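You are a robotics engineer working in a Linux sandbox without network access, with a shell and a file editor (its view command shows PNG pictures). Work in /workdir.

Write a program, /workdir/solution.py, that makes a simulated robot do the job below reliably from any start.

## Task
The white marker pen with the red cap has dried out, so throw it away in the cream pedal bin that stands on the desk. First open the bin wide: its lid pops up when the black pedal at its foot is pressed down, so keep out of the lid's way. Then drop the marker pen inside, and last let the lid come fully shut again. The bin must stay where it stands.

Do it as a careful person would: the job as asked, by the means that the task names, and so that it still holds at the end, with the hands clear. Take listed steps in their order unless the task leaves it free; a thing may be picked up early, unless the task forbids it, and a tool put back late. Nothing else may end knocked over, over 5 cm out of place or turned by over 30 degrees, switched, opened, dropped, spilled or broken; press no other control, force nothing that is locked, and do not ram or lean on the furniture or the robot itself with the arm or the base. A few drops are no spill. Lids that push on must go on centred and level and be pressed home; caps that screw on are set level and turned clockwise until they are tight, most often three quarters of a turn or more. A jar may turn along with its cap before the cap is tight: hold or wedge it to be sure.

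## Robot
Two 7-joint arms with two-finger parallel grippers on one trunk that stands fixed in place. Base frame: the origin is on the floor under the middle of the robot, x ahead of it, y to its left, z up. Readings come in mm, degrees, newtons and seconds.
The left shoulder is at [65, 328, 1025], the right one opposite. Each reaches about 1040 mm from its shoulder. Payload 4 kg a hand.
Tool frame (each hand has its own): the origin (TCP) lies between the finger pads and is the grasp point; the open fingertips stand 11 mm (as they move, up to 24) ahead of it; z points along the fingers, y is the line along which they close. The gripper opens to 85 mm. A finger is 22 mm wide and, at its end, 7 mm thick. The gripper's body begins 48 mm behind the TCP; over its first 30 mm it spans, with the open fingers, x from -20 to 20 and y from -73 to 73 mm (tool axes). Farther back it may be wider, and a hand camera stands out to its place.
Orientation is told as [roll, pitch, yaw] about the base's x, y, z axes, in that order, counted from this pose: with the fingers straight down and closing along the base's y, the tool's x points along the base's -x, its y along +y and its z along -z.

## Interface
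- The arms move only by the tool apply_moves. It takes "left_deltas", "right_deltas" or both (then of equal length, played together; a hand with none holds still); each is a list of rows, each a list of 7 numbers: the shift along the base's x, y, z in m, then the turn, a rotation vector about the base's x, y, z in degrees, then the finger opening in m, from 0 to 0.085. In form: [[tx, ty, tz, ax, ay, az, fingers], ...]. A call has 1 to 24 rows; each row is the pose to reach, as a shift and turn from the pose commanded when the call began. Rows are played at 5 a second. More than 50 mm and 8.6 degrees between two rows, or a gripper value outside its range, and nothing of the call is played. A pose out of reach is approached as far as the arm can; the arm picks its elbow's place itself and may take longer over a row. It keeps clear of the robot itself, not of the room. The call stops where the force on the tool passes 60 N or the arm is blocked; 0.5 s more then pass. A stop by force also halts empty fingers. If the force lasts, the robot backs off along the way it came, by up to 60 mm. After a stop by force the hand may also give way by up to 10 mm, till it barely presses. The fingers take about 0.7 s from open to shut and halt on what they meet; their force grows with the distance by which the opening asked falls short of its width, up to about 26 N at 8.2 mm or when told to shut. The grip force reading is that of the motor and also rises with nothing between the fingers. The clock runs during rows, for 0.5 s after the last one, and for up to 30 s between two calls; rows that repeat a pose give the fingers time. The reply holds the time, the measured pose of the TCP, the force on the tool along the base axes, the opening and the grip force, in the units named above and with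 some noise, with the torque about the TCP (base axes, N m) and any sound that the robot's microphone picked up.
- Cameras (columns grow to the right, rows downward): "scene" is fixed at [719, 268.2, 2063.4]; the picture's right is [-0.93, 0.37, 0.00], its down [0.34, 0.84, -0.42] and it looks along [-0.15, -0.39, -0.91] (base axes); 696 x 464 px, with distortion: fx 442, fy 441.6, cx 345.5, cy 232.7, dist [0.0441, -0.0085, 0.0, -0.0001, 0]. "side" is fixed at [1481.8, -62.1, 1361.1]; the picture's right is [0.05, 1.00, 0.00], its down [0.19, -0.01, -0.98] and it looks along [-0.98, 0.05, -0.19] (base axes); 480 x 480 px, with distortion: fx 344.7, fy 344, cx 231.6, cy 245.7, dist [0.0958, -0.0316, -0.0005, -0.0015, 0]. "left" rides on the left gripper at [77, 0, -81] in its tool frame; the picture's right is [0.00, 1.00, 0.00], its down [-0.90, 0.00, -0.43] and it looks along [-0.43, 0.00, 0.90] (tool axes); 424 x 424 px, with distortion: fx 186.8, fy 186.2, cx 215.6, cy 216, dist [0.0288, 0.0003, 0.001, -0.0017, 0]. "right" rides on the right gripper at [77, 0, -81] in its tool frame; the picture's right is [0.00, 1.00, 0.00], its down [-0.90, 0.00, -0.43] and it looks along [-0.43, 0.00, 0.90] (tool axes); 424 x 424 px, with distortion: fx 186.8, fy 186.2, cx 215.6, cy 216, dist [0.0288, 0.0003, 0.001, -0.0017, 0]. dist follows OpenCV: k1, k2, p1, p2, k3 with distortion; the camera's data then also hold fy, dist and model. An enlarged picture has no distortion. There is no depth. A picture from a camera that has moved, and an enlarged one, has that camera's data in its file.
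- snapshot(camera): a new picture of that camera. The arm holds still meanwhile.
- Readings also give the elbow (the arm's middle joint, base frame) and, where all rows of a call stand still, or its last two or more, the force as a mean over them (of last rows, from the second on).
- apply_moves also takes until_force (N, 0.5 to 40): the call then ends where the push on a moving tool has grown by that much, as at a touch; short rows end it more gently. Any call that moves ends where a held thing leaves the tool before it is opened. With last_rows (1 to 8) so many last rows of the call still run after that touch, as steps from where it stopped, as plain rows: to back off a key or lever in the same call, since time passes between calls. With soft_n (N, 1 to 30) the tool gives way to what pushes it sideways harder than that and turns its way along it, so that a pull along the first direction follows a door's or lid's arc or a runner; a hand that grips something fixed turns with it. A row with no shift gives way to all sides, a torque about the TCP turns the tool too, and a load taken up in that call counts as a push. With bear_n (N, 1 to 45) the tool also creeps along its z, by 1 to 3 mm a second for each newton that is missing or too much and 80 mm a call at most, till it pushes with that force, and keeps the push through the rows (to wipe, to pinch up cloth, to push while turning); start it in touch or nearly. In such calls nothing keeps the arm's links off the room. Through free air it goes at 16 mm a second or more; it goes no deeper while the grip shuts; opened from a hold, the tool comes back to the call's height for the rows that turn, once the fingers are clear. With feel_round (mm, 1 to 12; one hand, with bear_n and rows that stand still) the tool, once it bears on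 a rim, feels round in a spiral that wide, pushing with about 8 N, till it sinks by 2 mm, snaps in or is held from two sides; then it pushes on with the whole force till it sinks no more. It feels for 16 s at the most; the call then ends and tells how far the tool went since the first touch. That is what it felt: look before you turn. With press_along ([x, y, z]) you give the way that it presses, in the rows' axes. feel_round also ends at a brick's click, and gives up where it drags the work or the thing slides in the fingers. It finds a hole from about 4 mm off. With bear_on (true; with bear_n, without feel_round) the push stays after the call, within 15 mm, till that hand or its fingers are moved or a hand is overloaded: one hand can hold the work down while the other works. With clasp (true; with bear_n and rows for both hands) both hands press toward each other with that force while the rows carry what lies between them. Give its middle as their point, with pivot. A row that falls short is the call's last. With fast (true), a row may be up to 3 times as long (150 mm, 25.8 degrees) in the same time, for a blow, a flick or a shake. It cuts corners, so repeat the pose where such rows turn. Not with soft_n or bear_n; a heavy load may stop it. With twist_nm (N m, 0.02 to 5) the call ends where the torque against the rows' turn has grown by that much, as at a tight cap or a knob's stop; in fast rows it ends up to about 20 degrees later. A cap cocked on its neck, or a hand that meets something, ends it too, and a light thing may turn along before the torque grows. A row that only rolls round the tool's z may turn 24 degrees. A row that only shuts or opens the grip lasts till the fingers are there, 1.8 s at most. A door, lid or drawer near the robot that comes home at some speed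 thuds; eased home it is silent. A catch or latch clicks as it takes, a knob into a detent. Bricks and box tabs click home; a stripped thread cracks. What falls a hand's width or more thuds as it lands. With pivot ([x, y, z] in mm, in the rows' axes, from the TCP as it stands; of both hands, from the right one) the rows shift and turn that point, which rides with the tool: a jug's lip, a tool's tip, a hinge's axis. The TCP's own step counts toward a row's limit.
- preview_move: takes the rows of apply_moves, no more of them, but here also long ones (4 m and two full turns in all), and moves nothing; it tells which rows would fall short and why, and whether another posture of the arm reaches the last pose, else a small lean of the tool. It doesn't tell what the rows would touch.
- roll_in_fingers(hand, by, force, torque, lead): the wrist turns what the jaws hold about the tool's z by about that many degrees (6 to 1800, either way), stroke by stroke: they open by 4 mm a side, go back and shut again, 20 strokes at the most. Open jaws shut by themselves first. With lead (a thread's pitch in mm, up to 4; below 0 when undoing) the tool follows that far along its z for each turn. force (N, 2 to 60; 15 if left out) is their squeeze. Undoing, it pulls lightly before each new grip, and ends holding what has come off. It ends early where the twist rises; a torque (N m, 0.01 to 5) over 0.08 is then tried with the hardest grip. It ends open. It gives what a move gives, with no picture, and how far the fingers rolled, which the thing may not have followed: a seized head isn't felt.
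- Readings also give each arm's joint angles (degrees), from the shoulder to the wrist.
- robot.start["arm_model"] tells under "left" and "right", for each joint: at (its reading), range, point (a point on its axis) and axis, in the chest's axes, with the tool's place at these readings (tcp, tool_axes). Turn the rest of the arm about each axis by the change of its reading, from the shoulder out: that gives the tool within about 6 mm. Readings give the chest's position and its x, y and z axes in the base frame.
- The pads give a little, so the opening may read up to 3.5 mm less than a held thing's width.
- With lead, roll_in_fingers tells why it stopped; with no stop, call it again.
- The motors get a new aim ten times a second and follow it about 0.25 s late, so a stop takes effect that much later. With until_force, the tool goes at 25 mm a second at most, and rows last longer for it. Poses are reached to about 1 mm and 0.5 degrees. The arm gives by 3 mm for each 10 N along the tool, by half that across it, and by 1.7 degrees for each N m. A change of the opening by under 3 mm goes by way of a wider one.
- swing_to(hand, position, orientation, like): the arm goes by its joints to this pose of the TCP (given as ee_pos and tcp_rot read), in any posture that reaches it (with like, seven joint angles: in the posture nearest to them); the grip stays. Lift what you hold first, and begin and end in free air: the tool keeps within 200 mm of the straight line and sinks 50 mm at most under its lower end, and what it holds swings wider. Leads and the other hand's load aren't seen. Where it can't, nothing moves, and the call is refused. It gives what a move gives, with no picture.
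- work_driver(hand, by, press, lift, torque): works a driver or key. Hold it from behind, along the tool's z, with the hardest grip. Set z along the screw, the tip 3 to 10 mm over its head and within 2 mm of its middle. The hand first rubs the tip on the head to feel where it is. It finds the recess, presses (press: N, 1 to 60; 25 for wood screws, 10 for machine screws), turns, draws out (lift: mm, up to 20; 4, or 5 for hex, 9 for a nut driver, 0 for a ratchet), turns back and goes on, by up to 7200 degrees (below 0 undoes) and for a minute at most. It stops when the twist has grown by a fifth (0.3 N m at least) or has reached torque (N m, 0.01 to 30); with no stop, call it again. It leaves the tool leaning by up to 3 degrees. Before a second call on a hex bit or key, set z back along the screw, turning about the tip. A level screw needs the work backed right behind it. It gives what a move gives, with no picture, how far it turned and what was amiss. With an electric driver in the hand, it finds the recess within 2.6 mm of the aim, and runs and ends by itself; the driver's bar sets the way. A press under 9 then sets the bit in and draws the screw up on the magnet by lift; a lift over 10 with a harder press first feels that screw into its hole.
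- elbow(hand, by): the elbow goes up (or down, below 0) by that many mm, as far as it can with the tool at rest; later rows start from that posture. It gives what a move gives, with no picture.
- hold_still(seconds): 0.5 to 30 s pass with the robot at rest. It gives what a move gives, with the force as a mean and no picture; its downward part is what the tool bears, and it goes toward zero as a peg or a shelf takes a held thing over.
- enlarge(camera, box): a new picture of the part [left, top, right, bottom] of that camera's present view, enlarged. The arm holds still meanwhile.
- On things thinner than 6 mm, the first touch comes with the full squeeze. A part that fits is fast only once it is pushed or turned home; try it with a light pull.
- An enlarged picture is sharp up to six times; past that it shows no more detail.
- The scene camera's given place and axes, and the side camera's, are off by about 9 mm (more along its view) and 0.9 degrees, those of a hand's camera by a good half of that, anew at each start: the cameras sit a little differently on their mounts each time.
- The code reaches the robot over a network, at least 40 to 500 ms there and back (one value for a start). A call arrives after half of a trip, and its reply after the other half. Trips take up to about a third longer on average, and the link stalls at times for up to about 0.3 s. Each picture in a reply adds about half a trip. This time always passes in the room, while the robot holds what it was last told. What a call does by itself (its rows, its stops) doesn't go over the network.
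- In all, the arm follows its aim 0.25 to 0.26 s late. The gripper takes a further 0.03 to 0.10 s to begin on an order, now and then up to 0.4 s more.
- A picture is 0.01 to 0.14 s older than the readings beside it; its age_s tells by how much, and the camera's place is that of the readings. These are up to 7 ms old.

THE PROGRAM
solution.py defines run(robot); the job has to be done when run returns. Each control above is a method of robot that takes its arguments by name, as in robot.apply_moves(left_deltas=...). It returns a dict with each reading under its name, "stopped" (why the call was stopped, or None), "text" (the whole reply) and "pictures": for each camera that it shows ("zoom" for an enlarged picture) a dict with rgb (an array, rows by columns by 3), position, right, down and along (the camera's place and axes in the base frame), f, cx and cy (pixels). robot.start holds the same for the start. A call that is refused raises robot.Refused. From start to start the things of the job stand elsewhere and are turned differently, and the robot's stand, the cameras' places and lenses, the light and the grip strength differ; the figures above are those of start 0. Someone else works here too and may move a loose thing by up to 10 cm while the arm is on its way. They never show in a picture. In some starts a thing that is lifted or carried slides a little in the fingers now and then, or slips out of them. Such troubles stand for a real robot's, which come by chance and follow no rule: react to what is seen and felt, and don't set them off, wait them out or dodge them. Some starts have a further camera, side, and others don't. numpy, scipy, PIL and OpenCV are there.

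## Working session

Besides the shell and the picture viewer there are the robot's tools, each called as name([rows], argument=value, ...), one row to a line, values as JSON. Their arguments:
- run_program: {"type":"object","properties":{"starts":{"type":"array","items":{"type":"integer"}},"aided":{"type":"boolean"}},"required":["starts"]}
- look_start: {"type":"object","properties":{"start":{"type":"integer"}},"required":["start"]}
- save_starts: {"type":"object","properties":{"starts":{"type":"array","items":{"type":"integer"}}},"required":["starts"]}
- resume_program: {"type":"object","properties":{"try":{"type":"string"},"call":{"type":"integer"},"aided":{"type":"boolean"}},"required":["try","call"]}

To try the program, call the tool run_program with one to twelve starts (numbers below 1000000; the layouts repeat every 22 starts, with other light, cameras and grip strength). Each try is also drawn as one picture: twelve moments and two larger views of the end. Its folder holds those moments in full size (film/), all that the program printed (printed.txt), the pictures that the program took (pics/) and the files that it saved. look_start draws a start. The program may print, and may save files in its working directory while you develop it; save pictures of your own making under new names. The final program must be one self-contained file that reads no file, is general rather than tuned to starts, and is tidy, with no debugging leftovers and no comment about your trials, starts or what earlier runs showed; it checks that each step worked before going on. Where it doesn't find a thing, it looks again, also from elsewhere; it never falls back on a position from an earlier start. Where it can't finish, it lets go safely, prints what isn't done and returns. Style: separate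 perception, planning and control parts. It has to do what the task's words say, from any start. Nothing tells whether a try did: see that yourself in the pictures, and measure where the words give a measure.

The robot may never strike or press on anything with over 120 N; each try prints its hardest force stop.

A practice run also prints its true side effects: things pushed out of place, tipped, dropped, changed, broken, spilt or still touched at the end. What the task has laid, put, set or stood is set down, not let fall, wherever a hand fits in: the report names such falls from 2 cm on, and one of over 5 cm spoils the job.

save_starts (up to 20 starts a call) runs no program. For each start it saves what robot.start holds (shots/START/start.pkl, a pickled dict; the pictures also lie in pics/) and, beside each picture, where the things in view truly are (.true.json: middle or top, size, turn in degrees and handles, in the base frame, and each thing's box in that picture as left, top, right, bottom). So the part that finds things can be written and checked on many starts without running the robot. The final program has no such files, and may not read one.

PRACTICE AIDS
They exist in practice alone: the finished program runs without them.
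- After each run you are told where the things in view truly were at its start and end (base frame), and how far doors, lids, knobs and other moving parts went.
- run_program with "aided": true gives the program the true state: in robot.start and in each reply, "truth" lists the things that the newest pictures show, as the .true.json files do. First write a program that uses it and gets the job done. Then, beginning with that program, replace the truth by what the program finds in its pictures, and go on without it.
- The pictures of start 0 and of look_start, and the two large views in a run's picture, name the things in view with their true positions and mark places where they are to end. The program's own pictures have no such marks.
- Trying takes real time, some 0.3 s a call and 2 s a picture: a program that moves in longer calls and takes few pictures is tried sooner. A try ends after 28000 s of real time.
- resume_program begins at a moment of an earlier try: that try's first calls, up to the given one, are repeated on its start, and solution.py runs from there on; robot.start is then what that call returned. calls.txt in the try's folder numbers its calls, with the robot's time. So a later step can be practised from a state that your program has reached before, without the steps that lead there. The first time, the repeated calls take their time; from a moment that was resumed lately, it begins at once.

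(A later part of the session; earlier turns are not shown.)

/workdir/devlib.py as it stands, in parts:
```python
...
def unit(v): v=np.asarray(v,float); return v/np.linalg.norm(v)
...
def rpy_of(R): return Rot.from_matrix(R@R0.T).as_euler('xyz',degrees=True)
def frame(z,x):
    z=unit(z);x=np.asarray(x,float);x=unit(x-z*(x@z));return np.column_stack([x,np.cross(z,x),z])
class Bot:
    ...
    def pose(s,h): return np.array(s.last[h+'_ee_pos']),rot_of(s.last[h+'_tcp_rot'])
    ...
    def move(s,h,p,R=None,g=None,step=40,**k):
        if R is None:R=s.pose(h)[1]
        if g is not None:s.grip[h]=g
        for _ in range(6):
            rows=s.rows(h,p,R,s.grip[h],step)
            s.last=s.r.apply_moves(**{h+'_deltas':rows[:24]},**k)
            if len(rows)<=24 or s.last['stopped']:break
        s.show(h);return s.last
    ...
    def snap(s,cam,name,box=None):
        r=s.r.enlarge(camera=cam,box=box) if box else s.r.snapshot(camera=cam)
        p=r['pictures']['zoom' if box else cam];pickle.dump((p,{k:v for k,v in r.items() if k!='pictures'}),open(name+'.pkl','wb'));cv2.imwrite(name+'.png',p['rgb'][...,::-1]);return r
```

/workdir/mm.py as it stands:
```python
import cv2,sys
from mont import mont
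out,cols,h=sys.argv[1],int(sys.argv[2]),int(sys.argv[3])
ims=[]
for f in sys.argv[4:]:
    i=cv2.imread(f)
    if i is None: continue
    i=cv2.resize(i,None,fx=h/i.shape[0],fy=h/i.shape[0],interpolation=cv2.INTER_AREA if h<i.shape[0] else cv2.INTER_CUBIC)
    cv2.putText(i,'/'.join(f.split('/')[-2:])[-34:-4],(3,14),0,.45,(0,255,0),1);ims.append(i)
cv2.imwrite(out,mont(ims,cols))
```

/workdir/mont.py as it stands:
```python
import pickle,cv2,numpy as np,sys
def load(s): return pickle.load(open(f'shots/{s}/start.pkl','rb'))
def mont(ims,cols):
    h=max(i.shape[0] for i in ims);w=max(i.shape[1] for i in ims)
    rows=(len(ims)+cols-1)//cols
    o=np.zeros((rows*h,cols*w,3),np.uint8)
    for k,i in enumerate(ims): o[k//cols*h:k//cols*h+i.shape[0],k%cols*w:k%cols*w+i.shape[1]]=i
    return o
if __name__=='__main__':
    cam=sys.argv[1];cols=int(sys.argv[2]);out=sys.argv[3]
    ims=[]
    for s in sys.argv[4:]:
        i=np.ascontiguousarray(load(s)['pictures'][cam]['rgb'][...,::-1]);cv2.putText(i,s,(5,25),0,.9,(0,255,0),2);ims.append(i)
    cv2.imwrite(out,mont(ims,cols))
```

View /workdir/v/a.png

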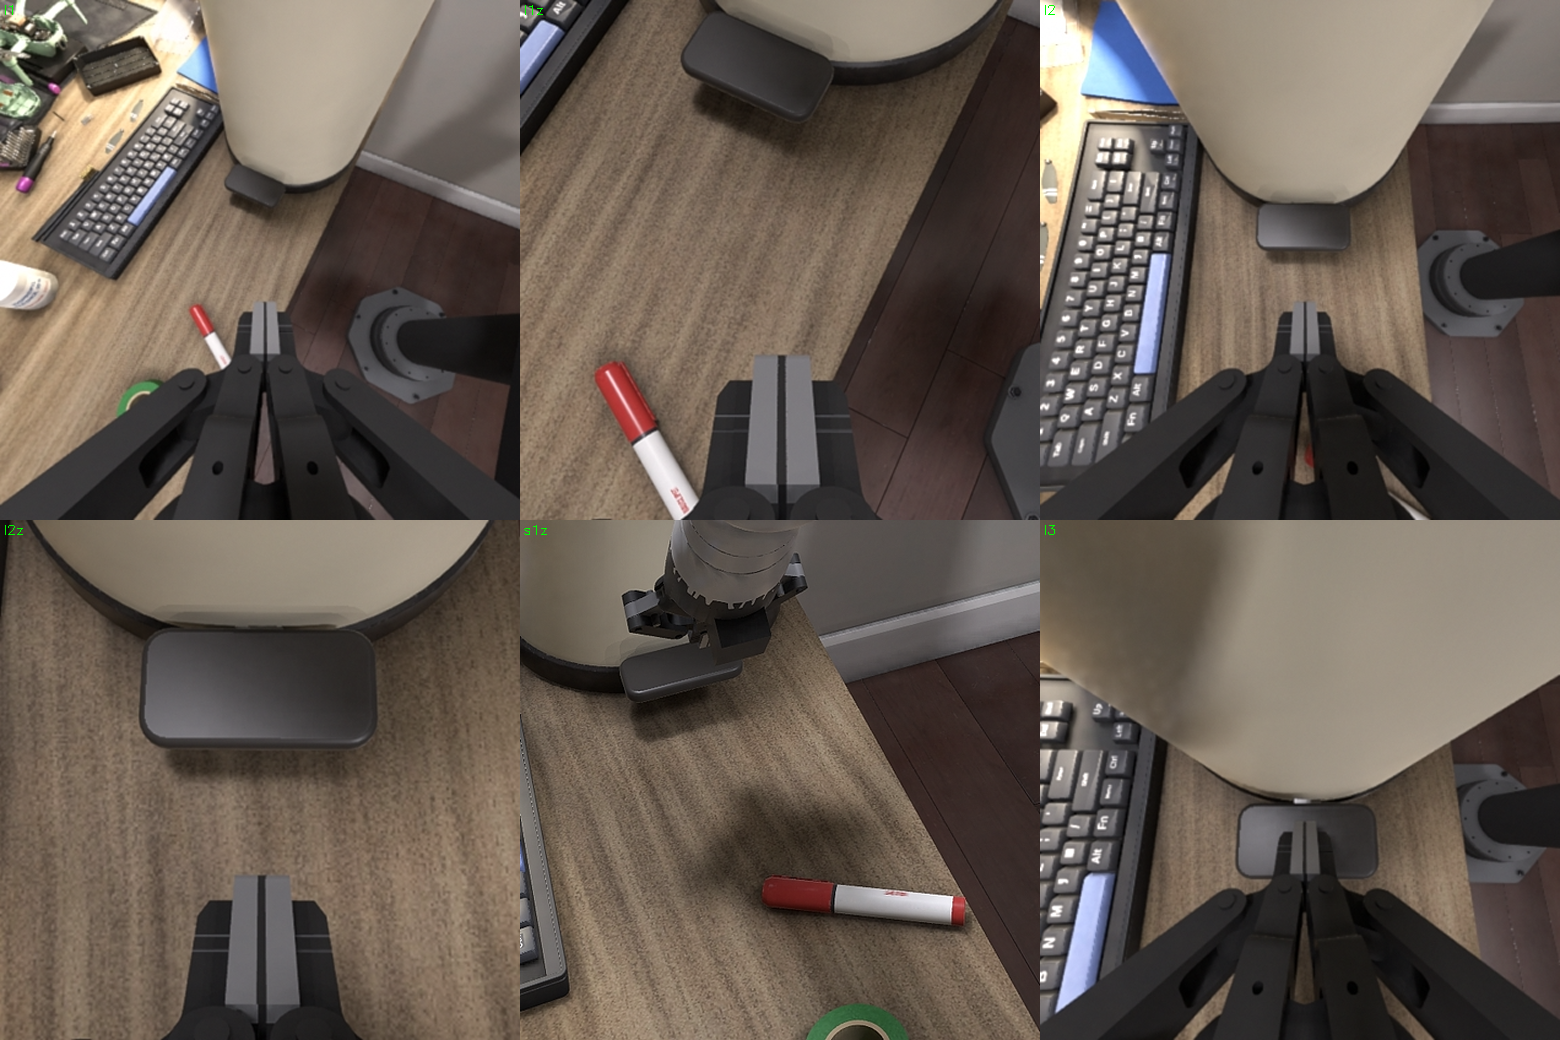

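```bash
cd /workdir; cat devlib.py > solution.py; cat >> solution.py <<'E'
def lid(r): return [(t['name'],t.get('now'),t['centre']) for t in r.get('truth',[]) if 'pedal' in t['name']]
def run(robot):
    b=Bot(robot);b.grip['left']=0
    for i in range(16):
        b.last=robot.apply_moves(left_deltas=[[0,0,-.003,0,0,0,0]]*3)
        l=b.last
        r=robot.snapshot(camera='side');print(l['t'],l['left_ee_pos'],l['left_contact_force'],lid(r),[k for k in l if 'sound' in k],l['text'].split('chest axes')[1][60:])
        if abs(b.last['left_contact_force'][2])>40:break
    b.snap('side','s2');b.snap('scene','sc2');b.snap('left','l4')
    b.move('left',[680,70,850],None,0)
    for i in range(12):
        r=robot.snapshot(camera='side');l=robot.hold_still(seconds=.5);print(l['t'],lid(r),l['text'].split('chest axes')[1][60:])
E
```

```text
(no output)
```

resume_program(try="003_start5", call=12, aided=true)

```text
start 5: the program crashed; ended at 39 s after 36 calls; force stops 0; side effects: none; picture: runs/004_start5/film.png
truly, at the start (base frame, mm): pedal bin lid middle [680.0, -99.0, 1113.0], turned to -0.0 degrees (shut 0.0, open 94.0); marker pen middle [615.0, 293.0, 759.0], turned -29.0 degrees
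truly, at the end (base frame, mm): pedal bin lid middle [680.0, -99.0, 1113.0], turned to -0.0 degrees (shut 0.0, open 94.0); marker pen middle [615.0, 293.0, 759.0], turned -29.0 degrees; pedal middle [680.0, 50.0, 789.0], turned to -0.0 degrees (shut 0.0, open 6.0); second alt key middle [830.0, 61.0, 770.0], slid to -0.0 (shut 0.0, open 3.0); second fn key middle [830.0, 38.0, 770.0], slid to -0.0 (shut 0.0, open 3.0); pedal bin middle [680.0, -100.0, 922.0], turned 180.0 degrees; menu key middle [830.0, 14.0, 770.0], slid to -0.0 (shut 0.0, open 3.0); space key middle [830.0, 133.0, 770.0], slid to -0.0 (shut 0.0, open 3.0); second ctrl key middle [830.0, -10.0, 770.0], slid to -0.0 (shut 0.0, open 3.0); dot key middle [849.0, 59.0, 770.0], slid to -0.0 (shut 0.0, open 3.0); comma key middle [849.0, 78.0, 770.0], slid to -0.0 (shut 0.0, open 3.0); slash key middle [849.0, 40.0, 770.0], slid to -0.0 (shut 0.0, open 3.0); m key middle [849.0, 97.0, 770.0], slid to -0.0 (shut 0.0, open 3.0); n key middle [849.0, 116.0, 770.0], slid to -0.0 (shut 0.0, open 3.0); second shift key middle [849.0, 4.0, 770.0], slid to -0.0 (shut 0.0, open 3.0); b key middle [849.0, 135.0, 770.0], slid to -0.0 (shut 0.0, open 3.0)
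truly, parts that move: pedal bin lid turns from 0 (shut) to 94 (open) degrees: -0 at the start, -0 to 68.3 on the way, -0 at the end; pedal turns from 0 (shut) to 6 (open) degrees: -0 at the start, -0 to 6.5 on the way, -0 at the end; ctrl key slides from 0 (shut) to 3 (open) mm: -0 at the start, -0 to -0 on the way, -0 at the end; fn key slides from 0 (shut) to 3 (open) mm: -0 at the start, -0 to -0 on the way, -0 at the end; alt key slides from 0 (shut) to 3 (open) mm: -0 at the start, -0 to -0 on the way, -0 at the end; shift key slides from 0 (shut) to 3 (open) mm: -0 at the start, -0 to -0 on the way, -0 at the end; z key slides from 0 (shut) to 3 (open) mm: -0 at the start, -0 to -0 on the way, -0 at the end; space key slides from 0 (shut) to 3 (open) mm: -0 at the start, -0 to -0 on the way, -0 at the end
, 50.0, 771.0]), ('pedal bin', None, [680.0, -100.0, 922.0])] [] 
heard: click
25.9 [681.6, 60.3, 796.6] [-0.7, 1.2, 8.9] [('pedal bin lid', 55.8, [680.0, -166.0, 1211.0]), ('pedal', 5.3, [680.0, 49.0, 766.0]), ('pedal bin', None, [680.0, -100.0, 922.0])] [] 
27.4 [681.6, 60.1, 791.2] [0.9, 0.6, 6.9] [('pedal bin lid', 68.2, [680.0, -191.0, 1221.0]), ('pedal', 6.5, [680.0, 49.0, 761.0]), ('pedal bin', None, [680.0, -100.0, 922.0])] [] 
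28.9 [681.6, 60.1, 791.1] [-1.7, 2.4, 12.4] [('pedal bin lid', 68.2, [680.0, -191.0, 1221.0]), ('pedal', 6.5, [680.0, 49.0, 761.0]), ('pedal bin', None, [680.0, -100.0, 922.0])] [] 
30.4 [681.7, 60.2, 791.0] [-3.3, 1.7, 15.0] [('pedal bin lid', 68.2, [680.0, -191.0, 1221.0]), ('pedal', 6.5, [680.0, 49.0, 761.0]), ('pedal bin', None, [680.0, -100.0, 922.0])] [] 
31.9 [681.7, 60.2, 791.0] [-4.4, 3.5, 19.8] [('pedal bin lid', 68.3, [680.0, -191.0, 1221.0]), ('pedal', 6.5, [680.0, 49.0, 761.0]), ('pedal bin', None, [680.0, -100.0, 922.0])] [] 
33.4 [681.7, 60.2, 790.9] [-6.9, 4.9, 24.3] [('pedal bin lid', 68.3, [680.0, -192.0, 1221.0]), ('pedal', 6.5, [680.0, 49.0, 761.0]), ('pedal bin', None, [680.0, -100.0, 922.0])] [] , 1.0]]
35.0 [681.7, 60.2, 790.9] [-8.0, 6.7, 29.0] [('pedal bin lid', 68.3, [680.0, -192.0, 1221.0]), ('pedal', 6.5, [680.0, 49.0, 761.0]), ('pedal bin', None, [680.0, -100.0, 922.0])] [] , 1.0]]
36.5 [681.7, 60.2, 790.8] [-9.6, 7.1, 34.1] [('pedal bin lid', 68.3, [680.0, -192.0, 1221.0]), ('pedal', 6.5, [680.0, 49.0, 761.0]), ('pedal bin', None, [680.0, -100.0, 922.0])] [] 1.0]]
Traceback (most recent call last):
  File "solution.py", line 39, in run
    b.move('left',[680,70,850],None,0)
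    ~~~~~~^^^^^^^^^^^^^^^^^^^^^^^^^^^^
  File "solution.py", line 24, in move
    s.show(h);return s.last
    ~~~~~~^^^
  File "solution.py", line 26, in show
    l=s.last;print('t',l['t'],h,l[h+'_ee_pos'],l[h+'_tcp_rot'],'F',l[h+'_contact_force'],'w',l[h+'_width'],'q',l[h+'_joint angles'],l['stopped'],[(t['name'],t.get('now',t['centre'])) for t in l.get('truth',[]) if 'bin' in t['name']],list(l.get('pictures',{})))
                                                                                                                                                                         ~^^^^^^^^^^
KeyError: 'centre'
```

```bash
cd /workdir/runs/004_start5; head -c 2400 printed.txt; python3 ../../mm.py ../../v/a.png 3 480 s2.png sc2.png l4.png; python3 -c "
import pickle
p,r=pickle.load(open('l4.pkl','rb'));print(r.keys());print([t for t in r['truth'] if 'pedal' in t['name']])"
```

```text
13.8 [681.5, 60.6, 819.7] [-2.0, 1.8, 7.8] [('pedal bin lid', -0.0, [680.0, -99.0, 1113.0]), ('pedal', 0.0, [680.0, 50.0, 789.0]), ('pedal bin', None, [680.0, -100.0, 922.0])] [] 
15.3 [681.4, 60.6, 819.7] [-3.4, 3.0, 13.0] [('pedal bin lid', 0.0, [680.0, -99.0, 1113.0]), ('pedal', 0.0, [680.0, 50.0, 789.0]), ('pedal bin', None, [680.0, -100.0, 922.0])] [] , 1.0]]
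16.8 [681.9, 60.8, 817.6] [-4.2, 3.0, 14.2] [('pedal bin lid', 4.9, [680.0, -101.0, 1124.0]), ('pedal', 0.5, [680.0, 50.0, 787.0]), ('pedal bin', None, [680.0, -100.0, 922.0])] [] , 1.0]]
18.3 [681.5, 60.7, 814.5] [-4.3, 3.0, 13.1] [('pedal bin lid', 12.0, [680.0, -105.0, 1139.0]), ('pedal', 1.1, [680.0, 50.0, 784.0]), ('pedal bin', None, [680.0, -100.0, 922.0])] [] , 1.0]]
19.8 [681.5, 60.8, 811.9] [-2.2, 2.8, 12.5] [('pedal bin lid', 17.8, [680.0, -109.0, 1151.0]), ('pedal', 1.7, [680.0, 50.0, 782.0]), ('pedal bin', None, [680.0, -100.0, 922.0])] [] 
21.3 [681.5, 60.7, 809.4] [-1.9, 2.2, 13.4] [('pedal bin lid', 24.5, [680.0, -116.0, 1164.0]), ('pedal', 2.3, [680.0, 50.0, 779.0]), ('pedal bin', None, [680.0, -100.0, 922.0])] [] 
22.8 [681.6, 60.8, 805.3] [-1.9, 2.3, 11.0] [('pedal bin lid', 34.3, [680.0, -129.0, 1182.0]), ('pedal', 3.3, [680.0, 50.0, 775.0]), ('pedal bin', None, [680.0, -100.0, 922.0])] [] 
24.3 [681.6, 60.6, 801.3] [-1.2, 2.3, 10.3] [('pedal bin lid', 44.7, [680.0, -145.0, 1198.0]), ('pedal', 4.3, [680.0, 50.0, 771.0]), ('pedal bin', None, [680.0, -100.0, 922.0])] [] 
heard: click
25.9 [681.6, 60.3, 796.6] [-0.7, 1.2, 8.9] [('pedal bin lid', 55.8, [680.0, -166.0, 1211.0]), ('pedal', 5.3, [680.0, 49.0, 766.0]), ('pedal bin', None, [680.0, -100.0, 922.0])] [] 
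27.4 [681.6, 60.1, 791.2] [0.9, 0.6, 6.9] [('pedal bin lid', 68.2, [680.0, -191.0, 1221.0]), ('pedal', 6.5, [680.0, 49.0, 761.0]), ('pedal bin', None, [680.0, -100.0, 922.0])] [] 
28.9 [681.6, 60.1, 791.1] [-1.7, 2.4, 12.4] [('pedal bin lid', 68.2, [680.0, -191.0, 1221.0]), ('pedal', 6.5, [680.0, 49.0, 761.0]), ('pedal bin', None, [680.0, -100.0, 922.0])] [] 
30.4 [681.7, 60.2, 791.0] [-3.3, 1.7, 15.0] [('pedal bin lid', 68.2, [680.0, -191.0, 1221.0]), ('pedal', 6.5, [680.0, 49.0, 761.0]), ('pedal bin', None, [680.0, -100.0, 922.0])] [] 
31.9 [681.7, 60.2, 791.0] [-4.4, 3.5, 19.8] [('pedal bin lid', 68.3, [680.0, -191.0, 1221.0]), ('pedal', 6.5, [680.0, 49.0, 761.0]), ('pedal bin', None, [680.0, -100.0, 922.0])] [] 
33.4 [68dict_keys(['stopped', 'text', 'taken', 'truth'])
[{'name': 'pedal bin lid', 'centre': [680.0, -192.0, 1221.0], 'handles': [[680.0, -130.0, 1343.0]], 'moves': 'turns', 'axis': [1.0, 0.0, 0.0], 'pivot': [680.0, -225.0, 1099.0], 'now': 68.3, 'shut_open': [0.0, 94.0]}, {'name': 'pedal', 'centre': [680.0, 49.0, 761.0], 'handles': [[680.0, 52.0, 766.0]], 'moves': 'turns', 'axis': [-1.0, 0.0, 0.0], 'pivot': [680.0, -195.0, 786.0], 'now': 6.5, 'shut_open': [0.0, 6.0]}, {'name': 'pedal bin', 'centre': [680.0, -100.0, 922.0], 'size': [250.0, 250.0, 345.0], 'yaw': 180.0, 'tilt': 0, 'foot_top_z': [750.0, 1095.0]}]
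```

View /workdir/v/a.png

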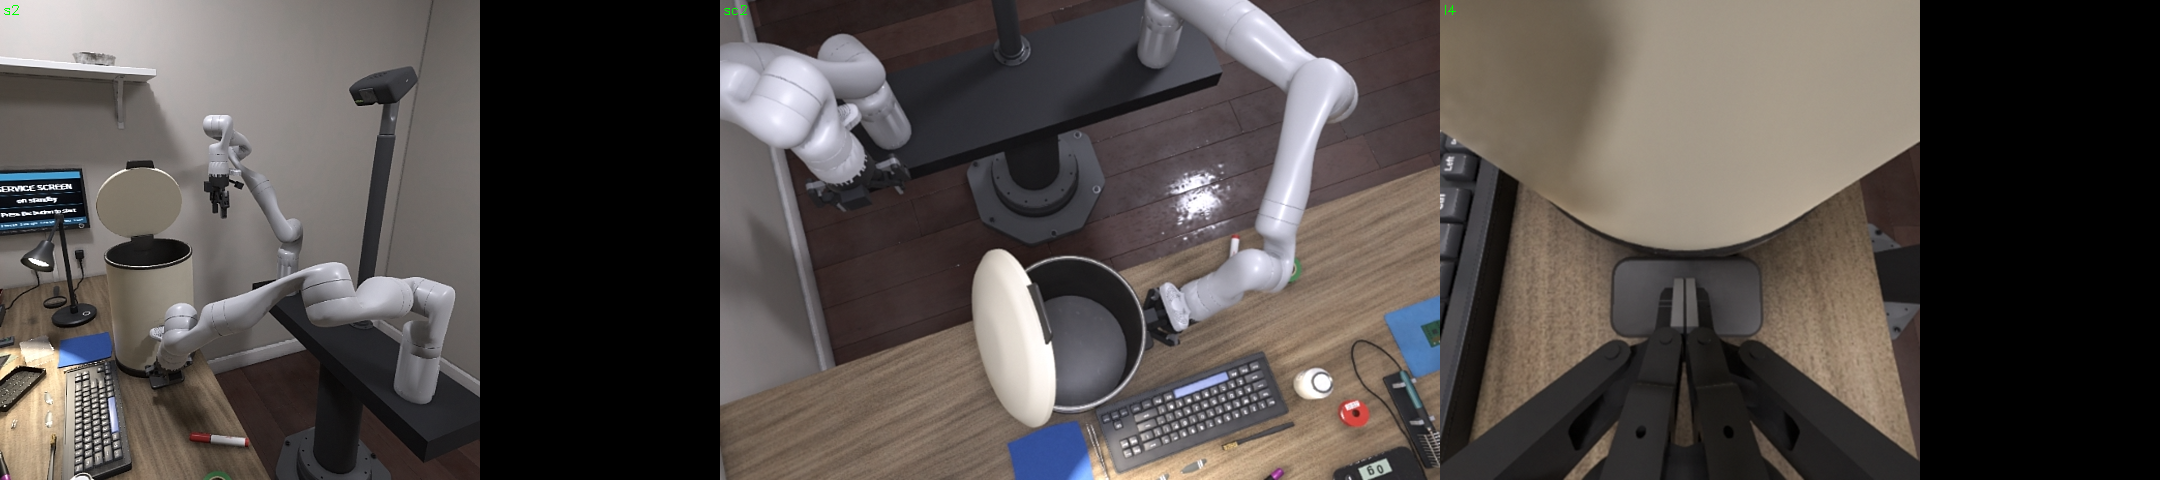

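```bash
cd /workdir; sed -i "s/t.get('now',t\['centre'\])/t.get('now',t.get('centre'))/" devlib.py; cat > kin.py <<'E'
class Kinematics:
    def __init__(self, start, hand):
        m = start["arm_model"][hand]
        origin = np.array(start["chest position"], float)
        axes = np.array(start["chest axes"], float).T
        self.zero = np.radians(m["at"])
        self.limits = np.radians(m["range"])
        self.points = np.array(m["point"]) @ axes.T + origin
        self.axes = np.array([unit(axes @ a) for a in m["axis"]])
        self.tcp = axes @ np.array(m["tcp"]) + origin
        self.tool = Rot.from_matrix(axes @ np.array(m["tool_axes"]).T).as_matrix()
        self.skew = np.array([np.cross(np.eye(3), a) for a in self.axes])

    def forward(self, q):
        q = np.atleast_2d(q) - self.zero
        n = len(q)
        R, t = np.tile(np.eye(3), (n, 1, 1)), np.zeros((n, 3))
        points, axes = np.empty((n, 7, 3)), np.empty((n, 7, 3))
        for j, (p, K) in enumerate(zip(self.points, self.skew)):
            points[:, j], axes[:, j] = R @ p + t, R @ self.axes[j]
            R = R @ (np.eye(3) + np.sin(q[:, j, None, None]) * K + (1 - np.cos(q[:, j, None, None])) * (K @ K))
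            t = points[:, j] - R @ p
        return R @ self.tcp + t, R @ self.tool, points, axes

    def solve(self, position, rotation, seeds, rounds=40):
        q = np.array(np.atleast_2d(seeds), float)
        low, high = self.limits[:, 0] + 0.12, self.limits[:, 1] - 0.12
        for _ in range(rounds):
            p, R, points, axes = self.forward(q)
            error = np.hstack([(position - p) / 300, Rot.from_matrix(rotation @ R.transpose(0, 2, 1)).as_rotvec()])
            J = np.concatenate([np.cross(axes, p[:, None] - points) / 300, axes], 2)
            step = (J @ np.linalg.solve(J.transpose(0, 2, 1) @ J + 0.002 * np.eye(6), error[..., None]))[..., 0]
            step /= np.maximum(1, np.abs(step).max(1, keepdims=True) / 0.4)
            q = np.clip(q + step, low, high)
        return q, np.linalg.norm(error, axis=1) < 0.004
E
cat devlib.py kin.py > solution.py; cat >> solution.py <<'E'
def run(robot):
    b=Bot(robot)
    K={h:Kinematics(robot.start,h) for h in('left','right')}
    rng=np.random.default_rng(0)
    def swing(h,qd):
        p,R,_,_=K[h].forward(np.radians(qd));t0=b.last['t'];w=time.time()
        try: b.last=robot.swing_to(hand=h,position=p[0].tolist(),orientation=rpy_of(R[0]).tolist(),like=list(map(float,qd)))
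        except robot.Refused as e: print('refused',e);return
        q=np.array(b.last[h+'_joint angles'])
        print(h,'dt %.1f real %.1f'%(b.last['t']-t0,time.time()-w),'want',np.round(qd),'dq',np.round(q-qd,1),'dp',np.round(b.pose(h)[0]-p[0],1),'fk',np.round(K[h].forward(np.radians(q))[0][0]-b.pose(h)[0],1),b.last['text'].split('chest axes')[1][55:])
    for h in('left','right'):
        q0=np.array(robot.start[h+'_joint angles'])
        swing(h,q0+[0,0,0,-10,0,0,-20])
        swing(h,q0+[0,3,0,-12,0,0,-20])
        swing(h,q0+[0,10,0,-20,0,-30,-200])
        # null-space move
        p,R,_,_=K[h].forward(np.radians(q0));
        qs,ok=K[h].solve(p[0],R[0],np.radians([q0+[30,10,30,0,0,0,0],q0+[-20,0,0,0,20,0,0]]))
        for q in qs[ok]: swing(h,np.degrees(q))
        swing(h,q0)
    print(robot.preview_move(left_deltas=[[0,-.6,0,0,0,0,.08]])['text'])
    print(robot.preview_move(right_deltas=[[-.3,.3,0,0,0,0,.08]]))
E
```

```text
(no output)
```

run_program(starts=[5], aided=true)

```text
start 5: the program ran to its end; ended at 53 s after 14 calls; force stops 0; side effects: none; picture: runs/005_start5/film.png
truly, at the start (base frame, mm): pedal bin lid middle [680.0, -99.0, 1113.0], turned to -0.0 degrees (shut 0.0, open 94.0); marker pen middle [615.0, 293.0, 759.0], turned -29.0 degrees
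truly, at the end (base frame, mm): pedal bin lid middle [680.0, -99.0, 1113.0], turned to -0.0 degrees (shut 0.0, open 94.0); marker pen middle [615.0, 293.0, 759.0], turned -29.0 degrees
truly, parts that move: pedal bin lid turns from 0 (shut) to 94 (open) degrees: -0 at the start, -0 to -0 on the way, -0 at the end
left dt 1.9 real 1.9 want [109. -33.  67.  83.  31. 100. 120.] dq [ 0.3  0.1  0.4 -0.2 -0.1  0.2  0.3] dp [-0.1 -0.3  0.5] fk [ 0.1  0.2 -0.6] 
left dt 1.0 real 0.7 want [109. -30.  67.  81.  31. 100. 120.] dq [ 0.2  0.2  0.4 -0.2 -0.2  0.1  0. ] dp [ 0.4 -0.4  0.2] fk [-0.3 -0.  -0. ] 
left dt 9.7 real 5.7 want [109. -23.  67.  73.  31.  70. -60.] dq [-2.1  1.9  1.6  0.  -3.9 -1.2  2.6] dp [-0.1 -0.4 -0.4] fk [ 0.4  0.6 -0.4] 
left dt 11.5 real 10.8 want [100. -23.  73.  93.  22.  94. 153.] dq [ 1.2 -1.3 -0.5 -0.1  1.1  0.6 -1.6] dp [ 0.1 -0.4 -0. ] fk [0.1 0.  0.1] 
left dt 1.4 real 1.4 want [108. -32.  68.  93.  29.  99. 142.] dq [-0.3  0.2 -0.   0.1 -0.3 -0.1  0.2] dp [-0.7 -0.1  0.2] fk [-0.1 -0.1 -0.3] 
left dt 1.0 real 0.9 want [109. -33.  67.  93.  31. 100. 140.] dq [ 0.1 -0.1 -0.1  0.   0.   0.1 -0.2] dp [-0.4 -0.2  0.1] fk [-0.1 -0.2 -0. ] .0001, 1.0]]
right dt 1.8 real 1.2 want [117. -42.  60.  83.  37. 107. 108.] dq [-0.5  0.6  0.6  0.  -0.4 -0.5  0.6] dp [ 0.3 -0.4  0. ] fk [ 0.3 -0.1 -0. ] 
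right dt 1.0 real 0.6 want [117. -39.  60.  81.  37. 107. 108.] dq [-0.4  0.6  0.8 -0.1 -0.7 -0.4  1. ] dp [-0.2  0.  -0.3] fk [ 0.1  0.  -0. ] 
right dt 9.8 real 6.9 want [117. -32.  60.  73.  37.  77. -72.] dq [-2.6  2.3  2.1  0.  -4.4 -1.9  2.8] dp [-0.2  0.1  0.4] fk [0.2 0.1 0. ] 
right dt 11.3 real 6.7 want [110. -35.  65.  93.  32. 101. 138.] dq [ 0.  -0.3 -0.3  0.   0.1  0.  -0.1] dp [-0.2  0.   0.1] fk [0.4 0.3 0. ] 
right dt 1.2 real 1.3 want [115. -40.  61.  93.  36. 106. 130.] dq [-0.5  0.3  0.2  0.1 -0.3 -0.5  0.6] dp [-0.1  0.1  0. ] fk [ 0.3  0.  -0.3] 1.0]]
right dt 1.0 real 0.7 want [117. -42.  60.  93.  37. 107. 128.] dq [-0.5  0.3  0.2  0.  -0.3 -0.5  0.6] dp [-0.2  0.   0.2] fk [ 0.6  0.1 -0.1] 
left hand would fall short: row 1 (row 1: joint 6 at its end (1 is at the shoulder); short by 80.0 mm and 0.0 degrees; no clear posture reaches the last pose from here; it does with the tool turned by [-30.0, 0.0, 0.0] degrees about the base axes)
{'stopped': None, 'text': 'every row is in reach', 'every row is in reach': '', 'truth': [{'name': 'pedal bin lid', 'centre': [680.0, -99.0, 1113.0], 'handles': [[680.0, 37.0, 1101.0]], 'moves': 'turns', 'axis': [1.0, 0.0, 0.0], 'pivot': [680.0, -225.0, 1099.0], 'now': -0.0, 'shut_open': [0.0, 94.0]}, {'name': 'marker pen', 'centre': [615.0, 293.0, 759.0], 'size': [135.0, 20.0, 18.0], 'yaw': -29.0, 'tilt': 0, 'foot_top_z': [750.0, 768.0]}], 'pictures': {}}
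```

```bash
cd /workdir; cat > cam.py <<'E'
class View:
    def __init__(self, picture):
        self.rgb = np.ascontiguousarray(picture["rgb"])
        self.position = np.array(picture["position"], float)
        axes = np.array([picture["right"], picture["down"], picture["along"]], float)
        self.axes = Rot.from_matrix(axes).as_matrix()
        f = picture["f"]
        self.matrix = np.array([[f, 0, picture["cx"]], [0, picture.get("fy", f), picture["cy"]], [0, 0, 1]], float)
        dist = picture.get("dist")
        self.dist = np.zeros(5) if dist is None else np.array(dist, float)

    def project(self, points):
        c = (np.asarray(points, float) - self.position) @ self.axes.T
        depth = np.maximum(c[..., 2], 1.0)
        x, y = c[..., 0] / depth, c[..., 1] / depth
        r2 = np.minimum(x * x + y * y, 3.0)
        k1, k2, p1, p2, k3 = self.dist
        gain = 1 + r2 * (k1 + r2 * (k2 + r2 * k3))
        u = x * gain + 2 * p1 * x * y + p2 * (r2 + 2 * x * x)
        v = y * gain + p1 * (r2 + 2 * y * y) + 2 * p2 * x * y
        return np.stack([u, v], -1) * np.diag(self.matrix)[:2] + self.matrix[:2, 2]

    def on_level(self, pixels, height):
        flat = cv2.undistortPoints(np.array(pixels, float).reshape(-1, 1, 2), self.matrix, self.dist)[:, 0]
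        rays = np.column_stack([flat, np.ones(len(flat))]) @ self.axes
        return self.position + rays * ((height - self.position[2]) / rays[:, 2:])
E
cat devlib.py kin.py cam.py > lib.py
cat > t1.py <<'E'
from lib import *
from mont import *
def box(x0,x1,y0,y1,z0,z1):
    P=[[x,y,z] for x in(x0,x1) for y in(y0,y1) for z in(z0,z1)]
    return [np.linspace(P[i],P[j],20) for i in range(8) for j in range(i) if bin(i^j).count('1')==1]
def circ(c,r,z): a=np.linspace(0,6.284,60);return np.column_stack([c[0]+r*np.cos(a),c[1]+r*np.sin(a),a*0+z])
ims=[]
for s,c in[(1,'side'),(3,'side'),(17,'side'),(14,'scene'),(1,'scene'),(39,'scene')]:
    st=load(s);v=View(st['pictures'][c]);S=1.5
    im=cv2.resize(v.rgb[...,::-1],None,fx=S,fy=S,interpolation=cv2.INTER_CUBIC)
    im=(255*(im/255.)**.6).astype(np.uint8)
    for l in box(-110,130,-430,430,850,897)+box(-75,-25,-25,25,897,1600)+box(-120,40,-80,80,1590,1720):
        cv2.polylines(im,[np.int32((v.project(l)+.5)*S)],False,(0,255,0),1)
    for h in('left','right'):
        k=Kinematics(st,h);p,R,P,A=k.forward(k.zero)
        for x in list(P[0])+[p[0],p[0]+R[0]@[77,0,-81]]:
            d=(x-v.position)@v.axes[2]
            cv2.circle(im,tuple(np.int32((v.project(x)+.5)*S)),int(50*v.matrix[0,0]/d*S),(0,0,255),1)
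    ims.append(im)
cv2.imwrite('v/a.png',mont(ims[:3],3));cv2.imwrite('v/b.png',mont(ims[3:5],2))
E
python3 t1.py
```

```text
(no output)
```

View /workdir/v/a.png

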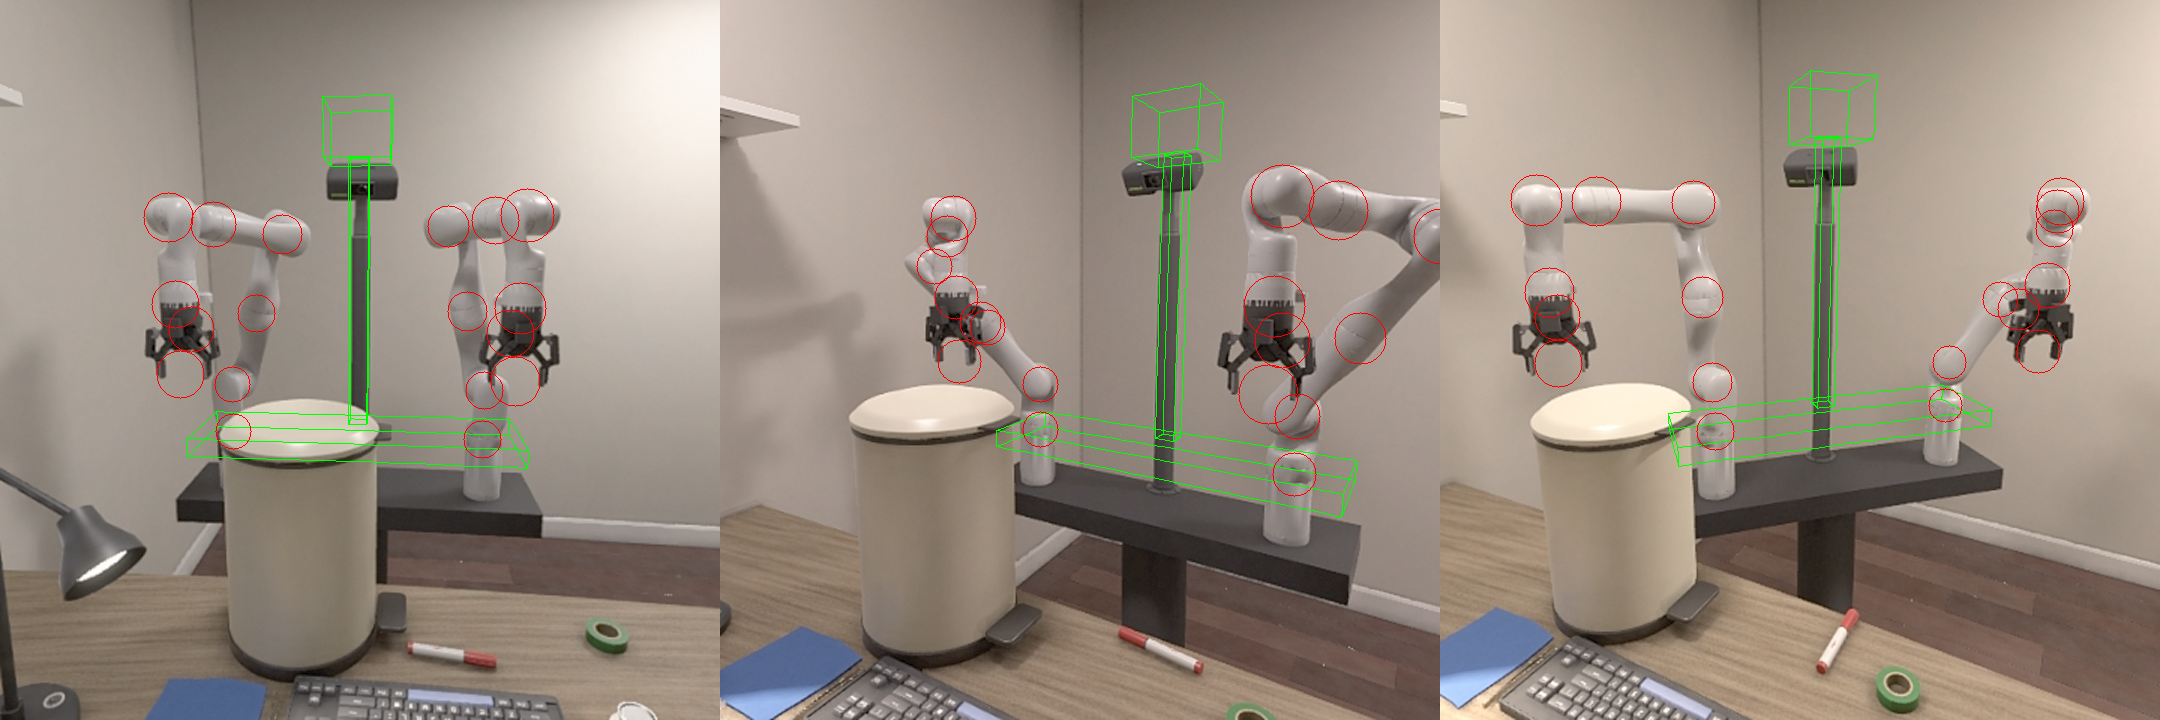

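View /workdir/v/b.png

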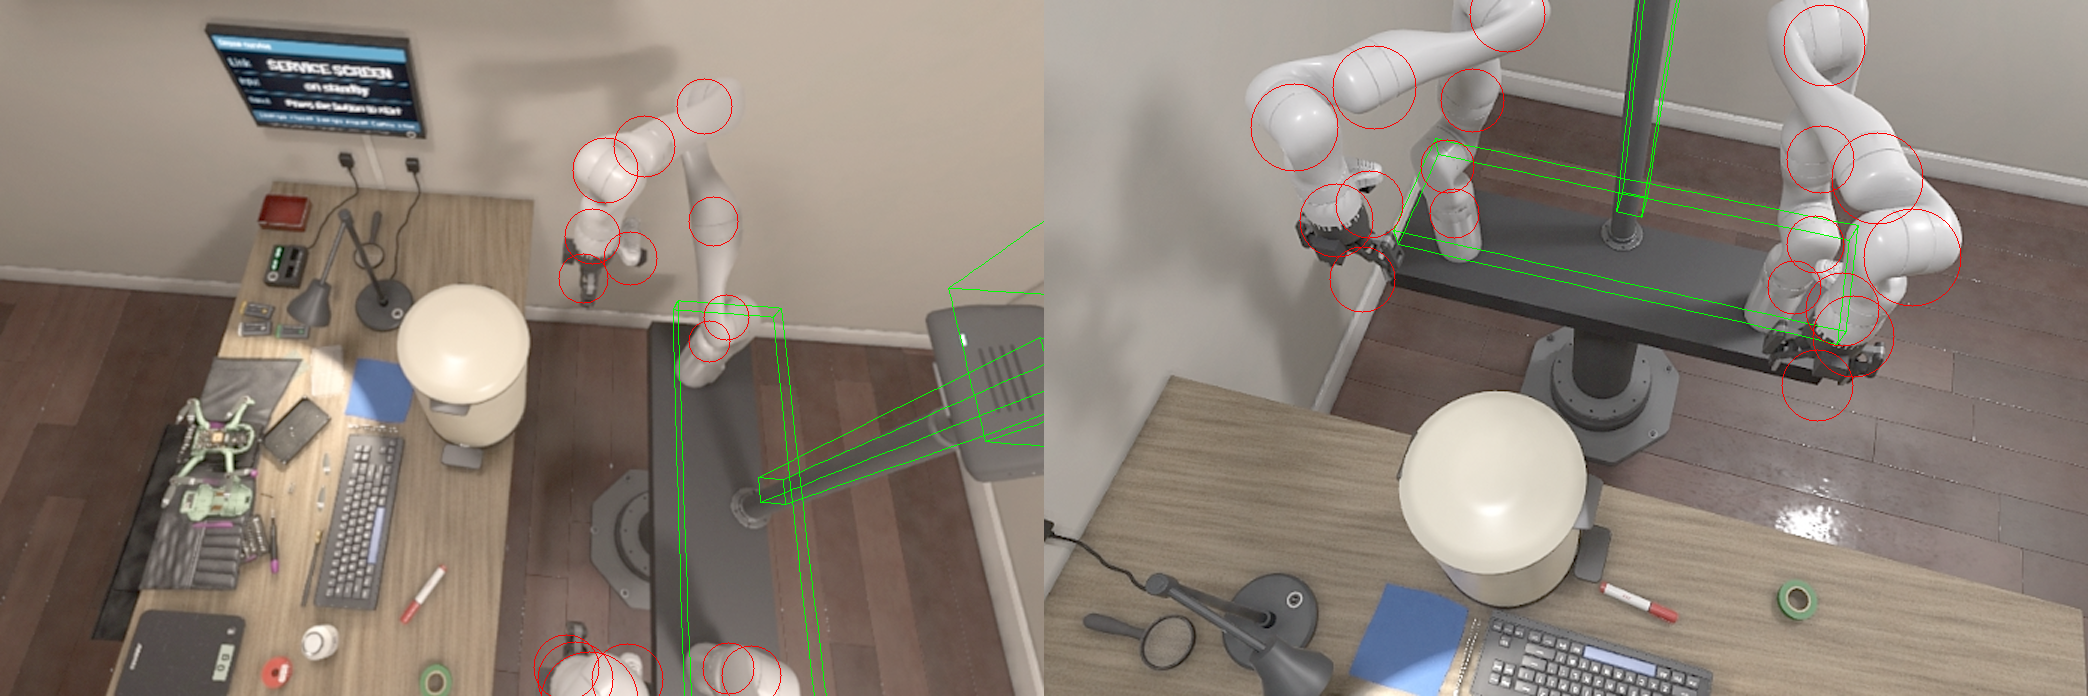

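```bash
cd /workdir; cat devlib.py kin.py > solution.py; cat >> solution.py <<'E'
def run(robot):
    b=Bot(robot)
    b.move('left',[400,330,1129],None,0)
    b.snap('left','f0');b.snap('left','f0z',[170,225,260,315])
    b.move('left',[400,330,1129],None,32)
    b.snap('left','f32')
    R=frame([0.7,-0.7,-0.1],[0,0,1])
    b.move('left',[500,130,1080],R,85)
    b.snap('left','a1')
    R=frame([0.5,-0.5,-0.5],[0,0,1])
    b.move('left',[520,100,1200],R,85)
    b.snap('left','a2')
    R=frame([0.85,-0.3,-0.4],[0,0,1])
    b.move('left',[480,130,900],R,85)
    b.snap('left','a3')
    b.snap('side','s1',[100,230,260,390]);b.snap('side','s2',[100,330,250,480])
E
```

```text
(no output)
```

run_program(starts=[5], aided=true)

```text
start 5: the program ran to its end; ended at 16 s after 13 calls; force stops 0; side effects: none; picture: runs/006_start5/film.png
truly, at the start (base frame, mm): pedal bin lid middle [680.0, -99.0, 1113.0], turned to -0.0 degrees (shut 0.0, open 94.0); marker pen middle [615.0, 293.0, 759.0], turned -29.0 degrees
truly, at the end (base frame, mm): pedal bin lid middle [680.0, -99.0, 1113.0], turned to -0.0 degrees (shut 0.0, open 94.0); marker pen middle [615.0, 293.0, 759.0], turned -29.0 degrees; pedal middle [680.0, 50.0, 789.0], turned to -0.0 degrees (shut 0.0, open 6.0); pedal bin middle [680.0, -100.0, 922.0], turned -180.0 degrees; insulating tape middle [660.0, 400.0, 759.0], turned 90.0 degrees; space key middle [830.0, 133.0, 770.0], slid to -0.0 (shut 0.0, open 3.0); second alt key middle [830.0, 61.0, 770.0], slid to -0.0 (shut 0.0, open 3.0); second fn key middle [830.0, 38.0, 770.0], slid to -0.0 (shut 0.0, open 3.0); alt key middle [830.0, 204.0, 770.0], slid to -0.0 (shut 0.0, open 3.0); menu key middle [830.0, 14.0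, 770.0], slid to -0.0 (shut 0.0, open 3.0); fn key middle [830.0, 228.0, 770.0], slid to -0.0 (shut 0.0, open 3.0); n key middle [849.0, 116.0, 770.0], slid to -0.0 (shut 0.0, open 3.0); b key middle [849.0, 135.0, 770.0], slid to -0.0 (shut 0.0, open 3.0); m key middle [849.0, 97.0, 770.0], slid to -0.0 (shut 0.0, open 3.0); v key middle [849.0, 154.0, 770.0], slid to -0.0 (shut 0.0, open 3.0); comma key middle [849.0, 78.0, 770.0], slid to -0.0 (shut 0.0, open 3.0)
truly, parts that move: pedal bin lid turns from 0 (shut) to 94 (open) degrees: -0 at the start, -0 to -0 on the way, -0 at the end; pedal turns from 0 (shut) to 6 (open) degrees: -0 at the start, -0 to -0 on the way, -0 at the end; space key slides from 0 (shut) to 3 (open) mm: -0 at the start, -0 to -0 on the way, -0 at the end; second alt key slides from 0 (shut) to 3 (open) mm: -0 at the start, -0 to -0 on the way, -0 at the end; second fn key slides from 0 (shut) to 3 (open) mm: -0 at the start, -0 to -0 on the way, -0 at the end; alt key slides from 0 (shut) to 3 (open) mm: -0 at the start, -0 to -0 on the way, -0 at the end; menu key slides from 0 (shut) to 3 (open) mm: -0 at the start, -0 to -0 on the way, -0 at the end; fn key slides from 0 (shut) to 3 (open) mm: -0 at the start, -0 to -0 on the way, -0 at the end
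t 0.9 left [400.1, 329.7, 1129.5] [0.0, 0.3, 0.0] F [-0.8, -0.5, -0.3] w 13.3 q [115.5, -33.4, 72.9, 88.9, 32.1, 100.4, 140.6] None [('pedal bin lid', -0.0)] []
t 2.7 left [400.4, 330.0, 1128.1] [-0.1, 0.2, 0.0] F [0.1, 0.1, 0.7] w 32.1 q [115.4, -33.4, 72.9, 89.1, 32.2, 100.2, 140.6] None [('pedal bin lid', -0.0)] []
t 8.5 left [499.2, 134.5, 1081.4] [-18.0, 82.6, 114.4] F [-0.9, 0.2, 0.3] w 84.9 q [122.5, -81.0, 71.3, 144.9, -34.2, -43.0, 104.5] None [('pedal bin lid', -0.0), ('pedal bin', [680.0, -100.0, 922.0])] []
t 11.5 left [519.7, 101.2, 1200.0] [0.0, 54.7, 135.1] F [-0.7, -0.3, -0.3] w 84.9 q [123.5, -44.7, 58.4, 106.6, -117.7, -48.9, 149.2] None [('pedal bin lid', -0.0)] []
t 14.9 left [494.7, 117.5, 1013.9] [-1.2, 61.7, 149.6] F [-0.9, -0.2, -0.5] w 84.9 q [142.2, -56.6, 76.3, 145.1, -54.4, -69.7, 78.5] None [('pedal bin lid', -0.0), ('pedal bin', [680.0, -100.0, 922.0])] []
```

```bash
cd /workdir; cat > t2.py <<'E'
from lib import *
from mont import *
def circ(c,r,z): a=np.linspace(0,6.284,90);return np.column_stack([c[0]+r*np.cos(a),c[1]+r*np.sin(a),a*0+z])
def rect(a0,a1,w,z): return np.array([[680-w,-100+a0,z],[680+w,-100+a0,z],[680+w,-100+a1,z],[680-w,-100+a1,z],[680-w,-100+a0,z]])
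ims=[]
for f in['006_start5/a1','006_start5/a2','006_start5/a3','003_start5/l2z','003_start5/l1z','006_start5/s1']:
    p,_=pickle.load(open(f'runs/{f}.pkl','rb'));v=View(p);S=680/v.rgb.shape[0]
    im=cv2.resize(v.rgb[...,::-1],None,fx=S,fy=S,interpolation=cv2.INTER_CUBIC)
    im=(255*(im/255.)**.7).astype(np.uint8)
    c=(680,-100)
    for l,col in [(circ(c,125,750),(0,255,0)),(circ(c,125,770),(0,255,0)),(circ(c,125,1087),(0,255,0)),(circ(c,125,1100),(0,255,255)),(rect(125,150,35,1101),(0,0,255)),(rect(127,173,45,794),(0,0,255))]:
        cv2.polylines(im,[np.int32((v.project(l)+.5)*S)],False,col,1)
    ims.append(im[:,:680])
cv2.imwrite('v/a.png',mont(ims,3))
E
python3 t2.py; cd runs/006_start5; python3 ../../mm.py ../../v/b.png 3 424 f0.png f0z.png f32.png
```

```text
(no output)
```

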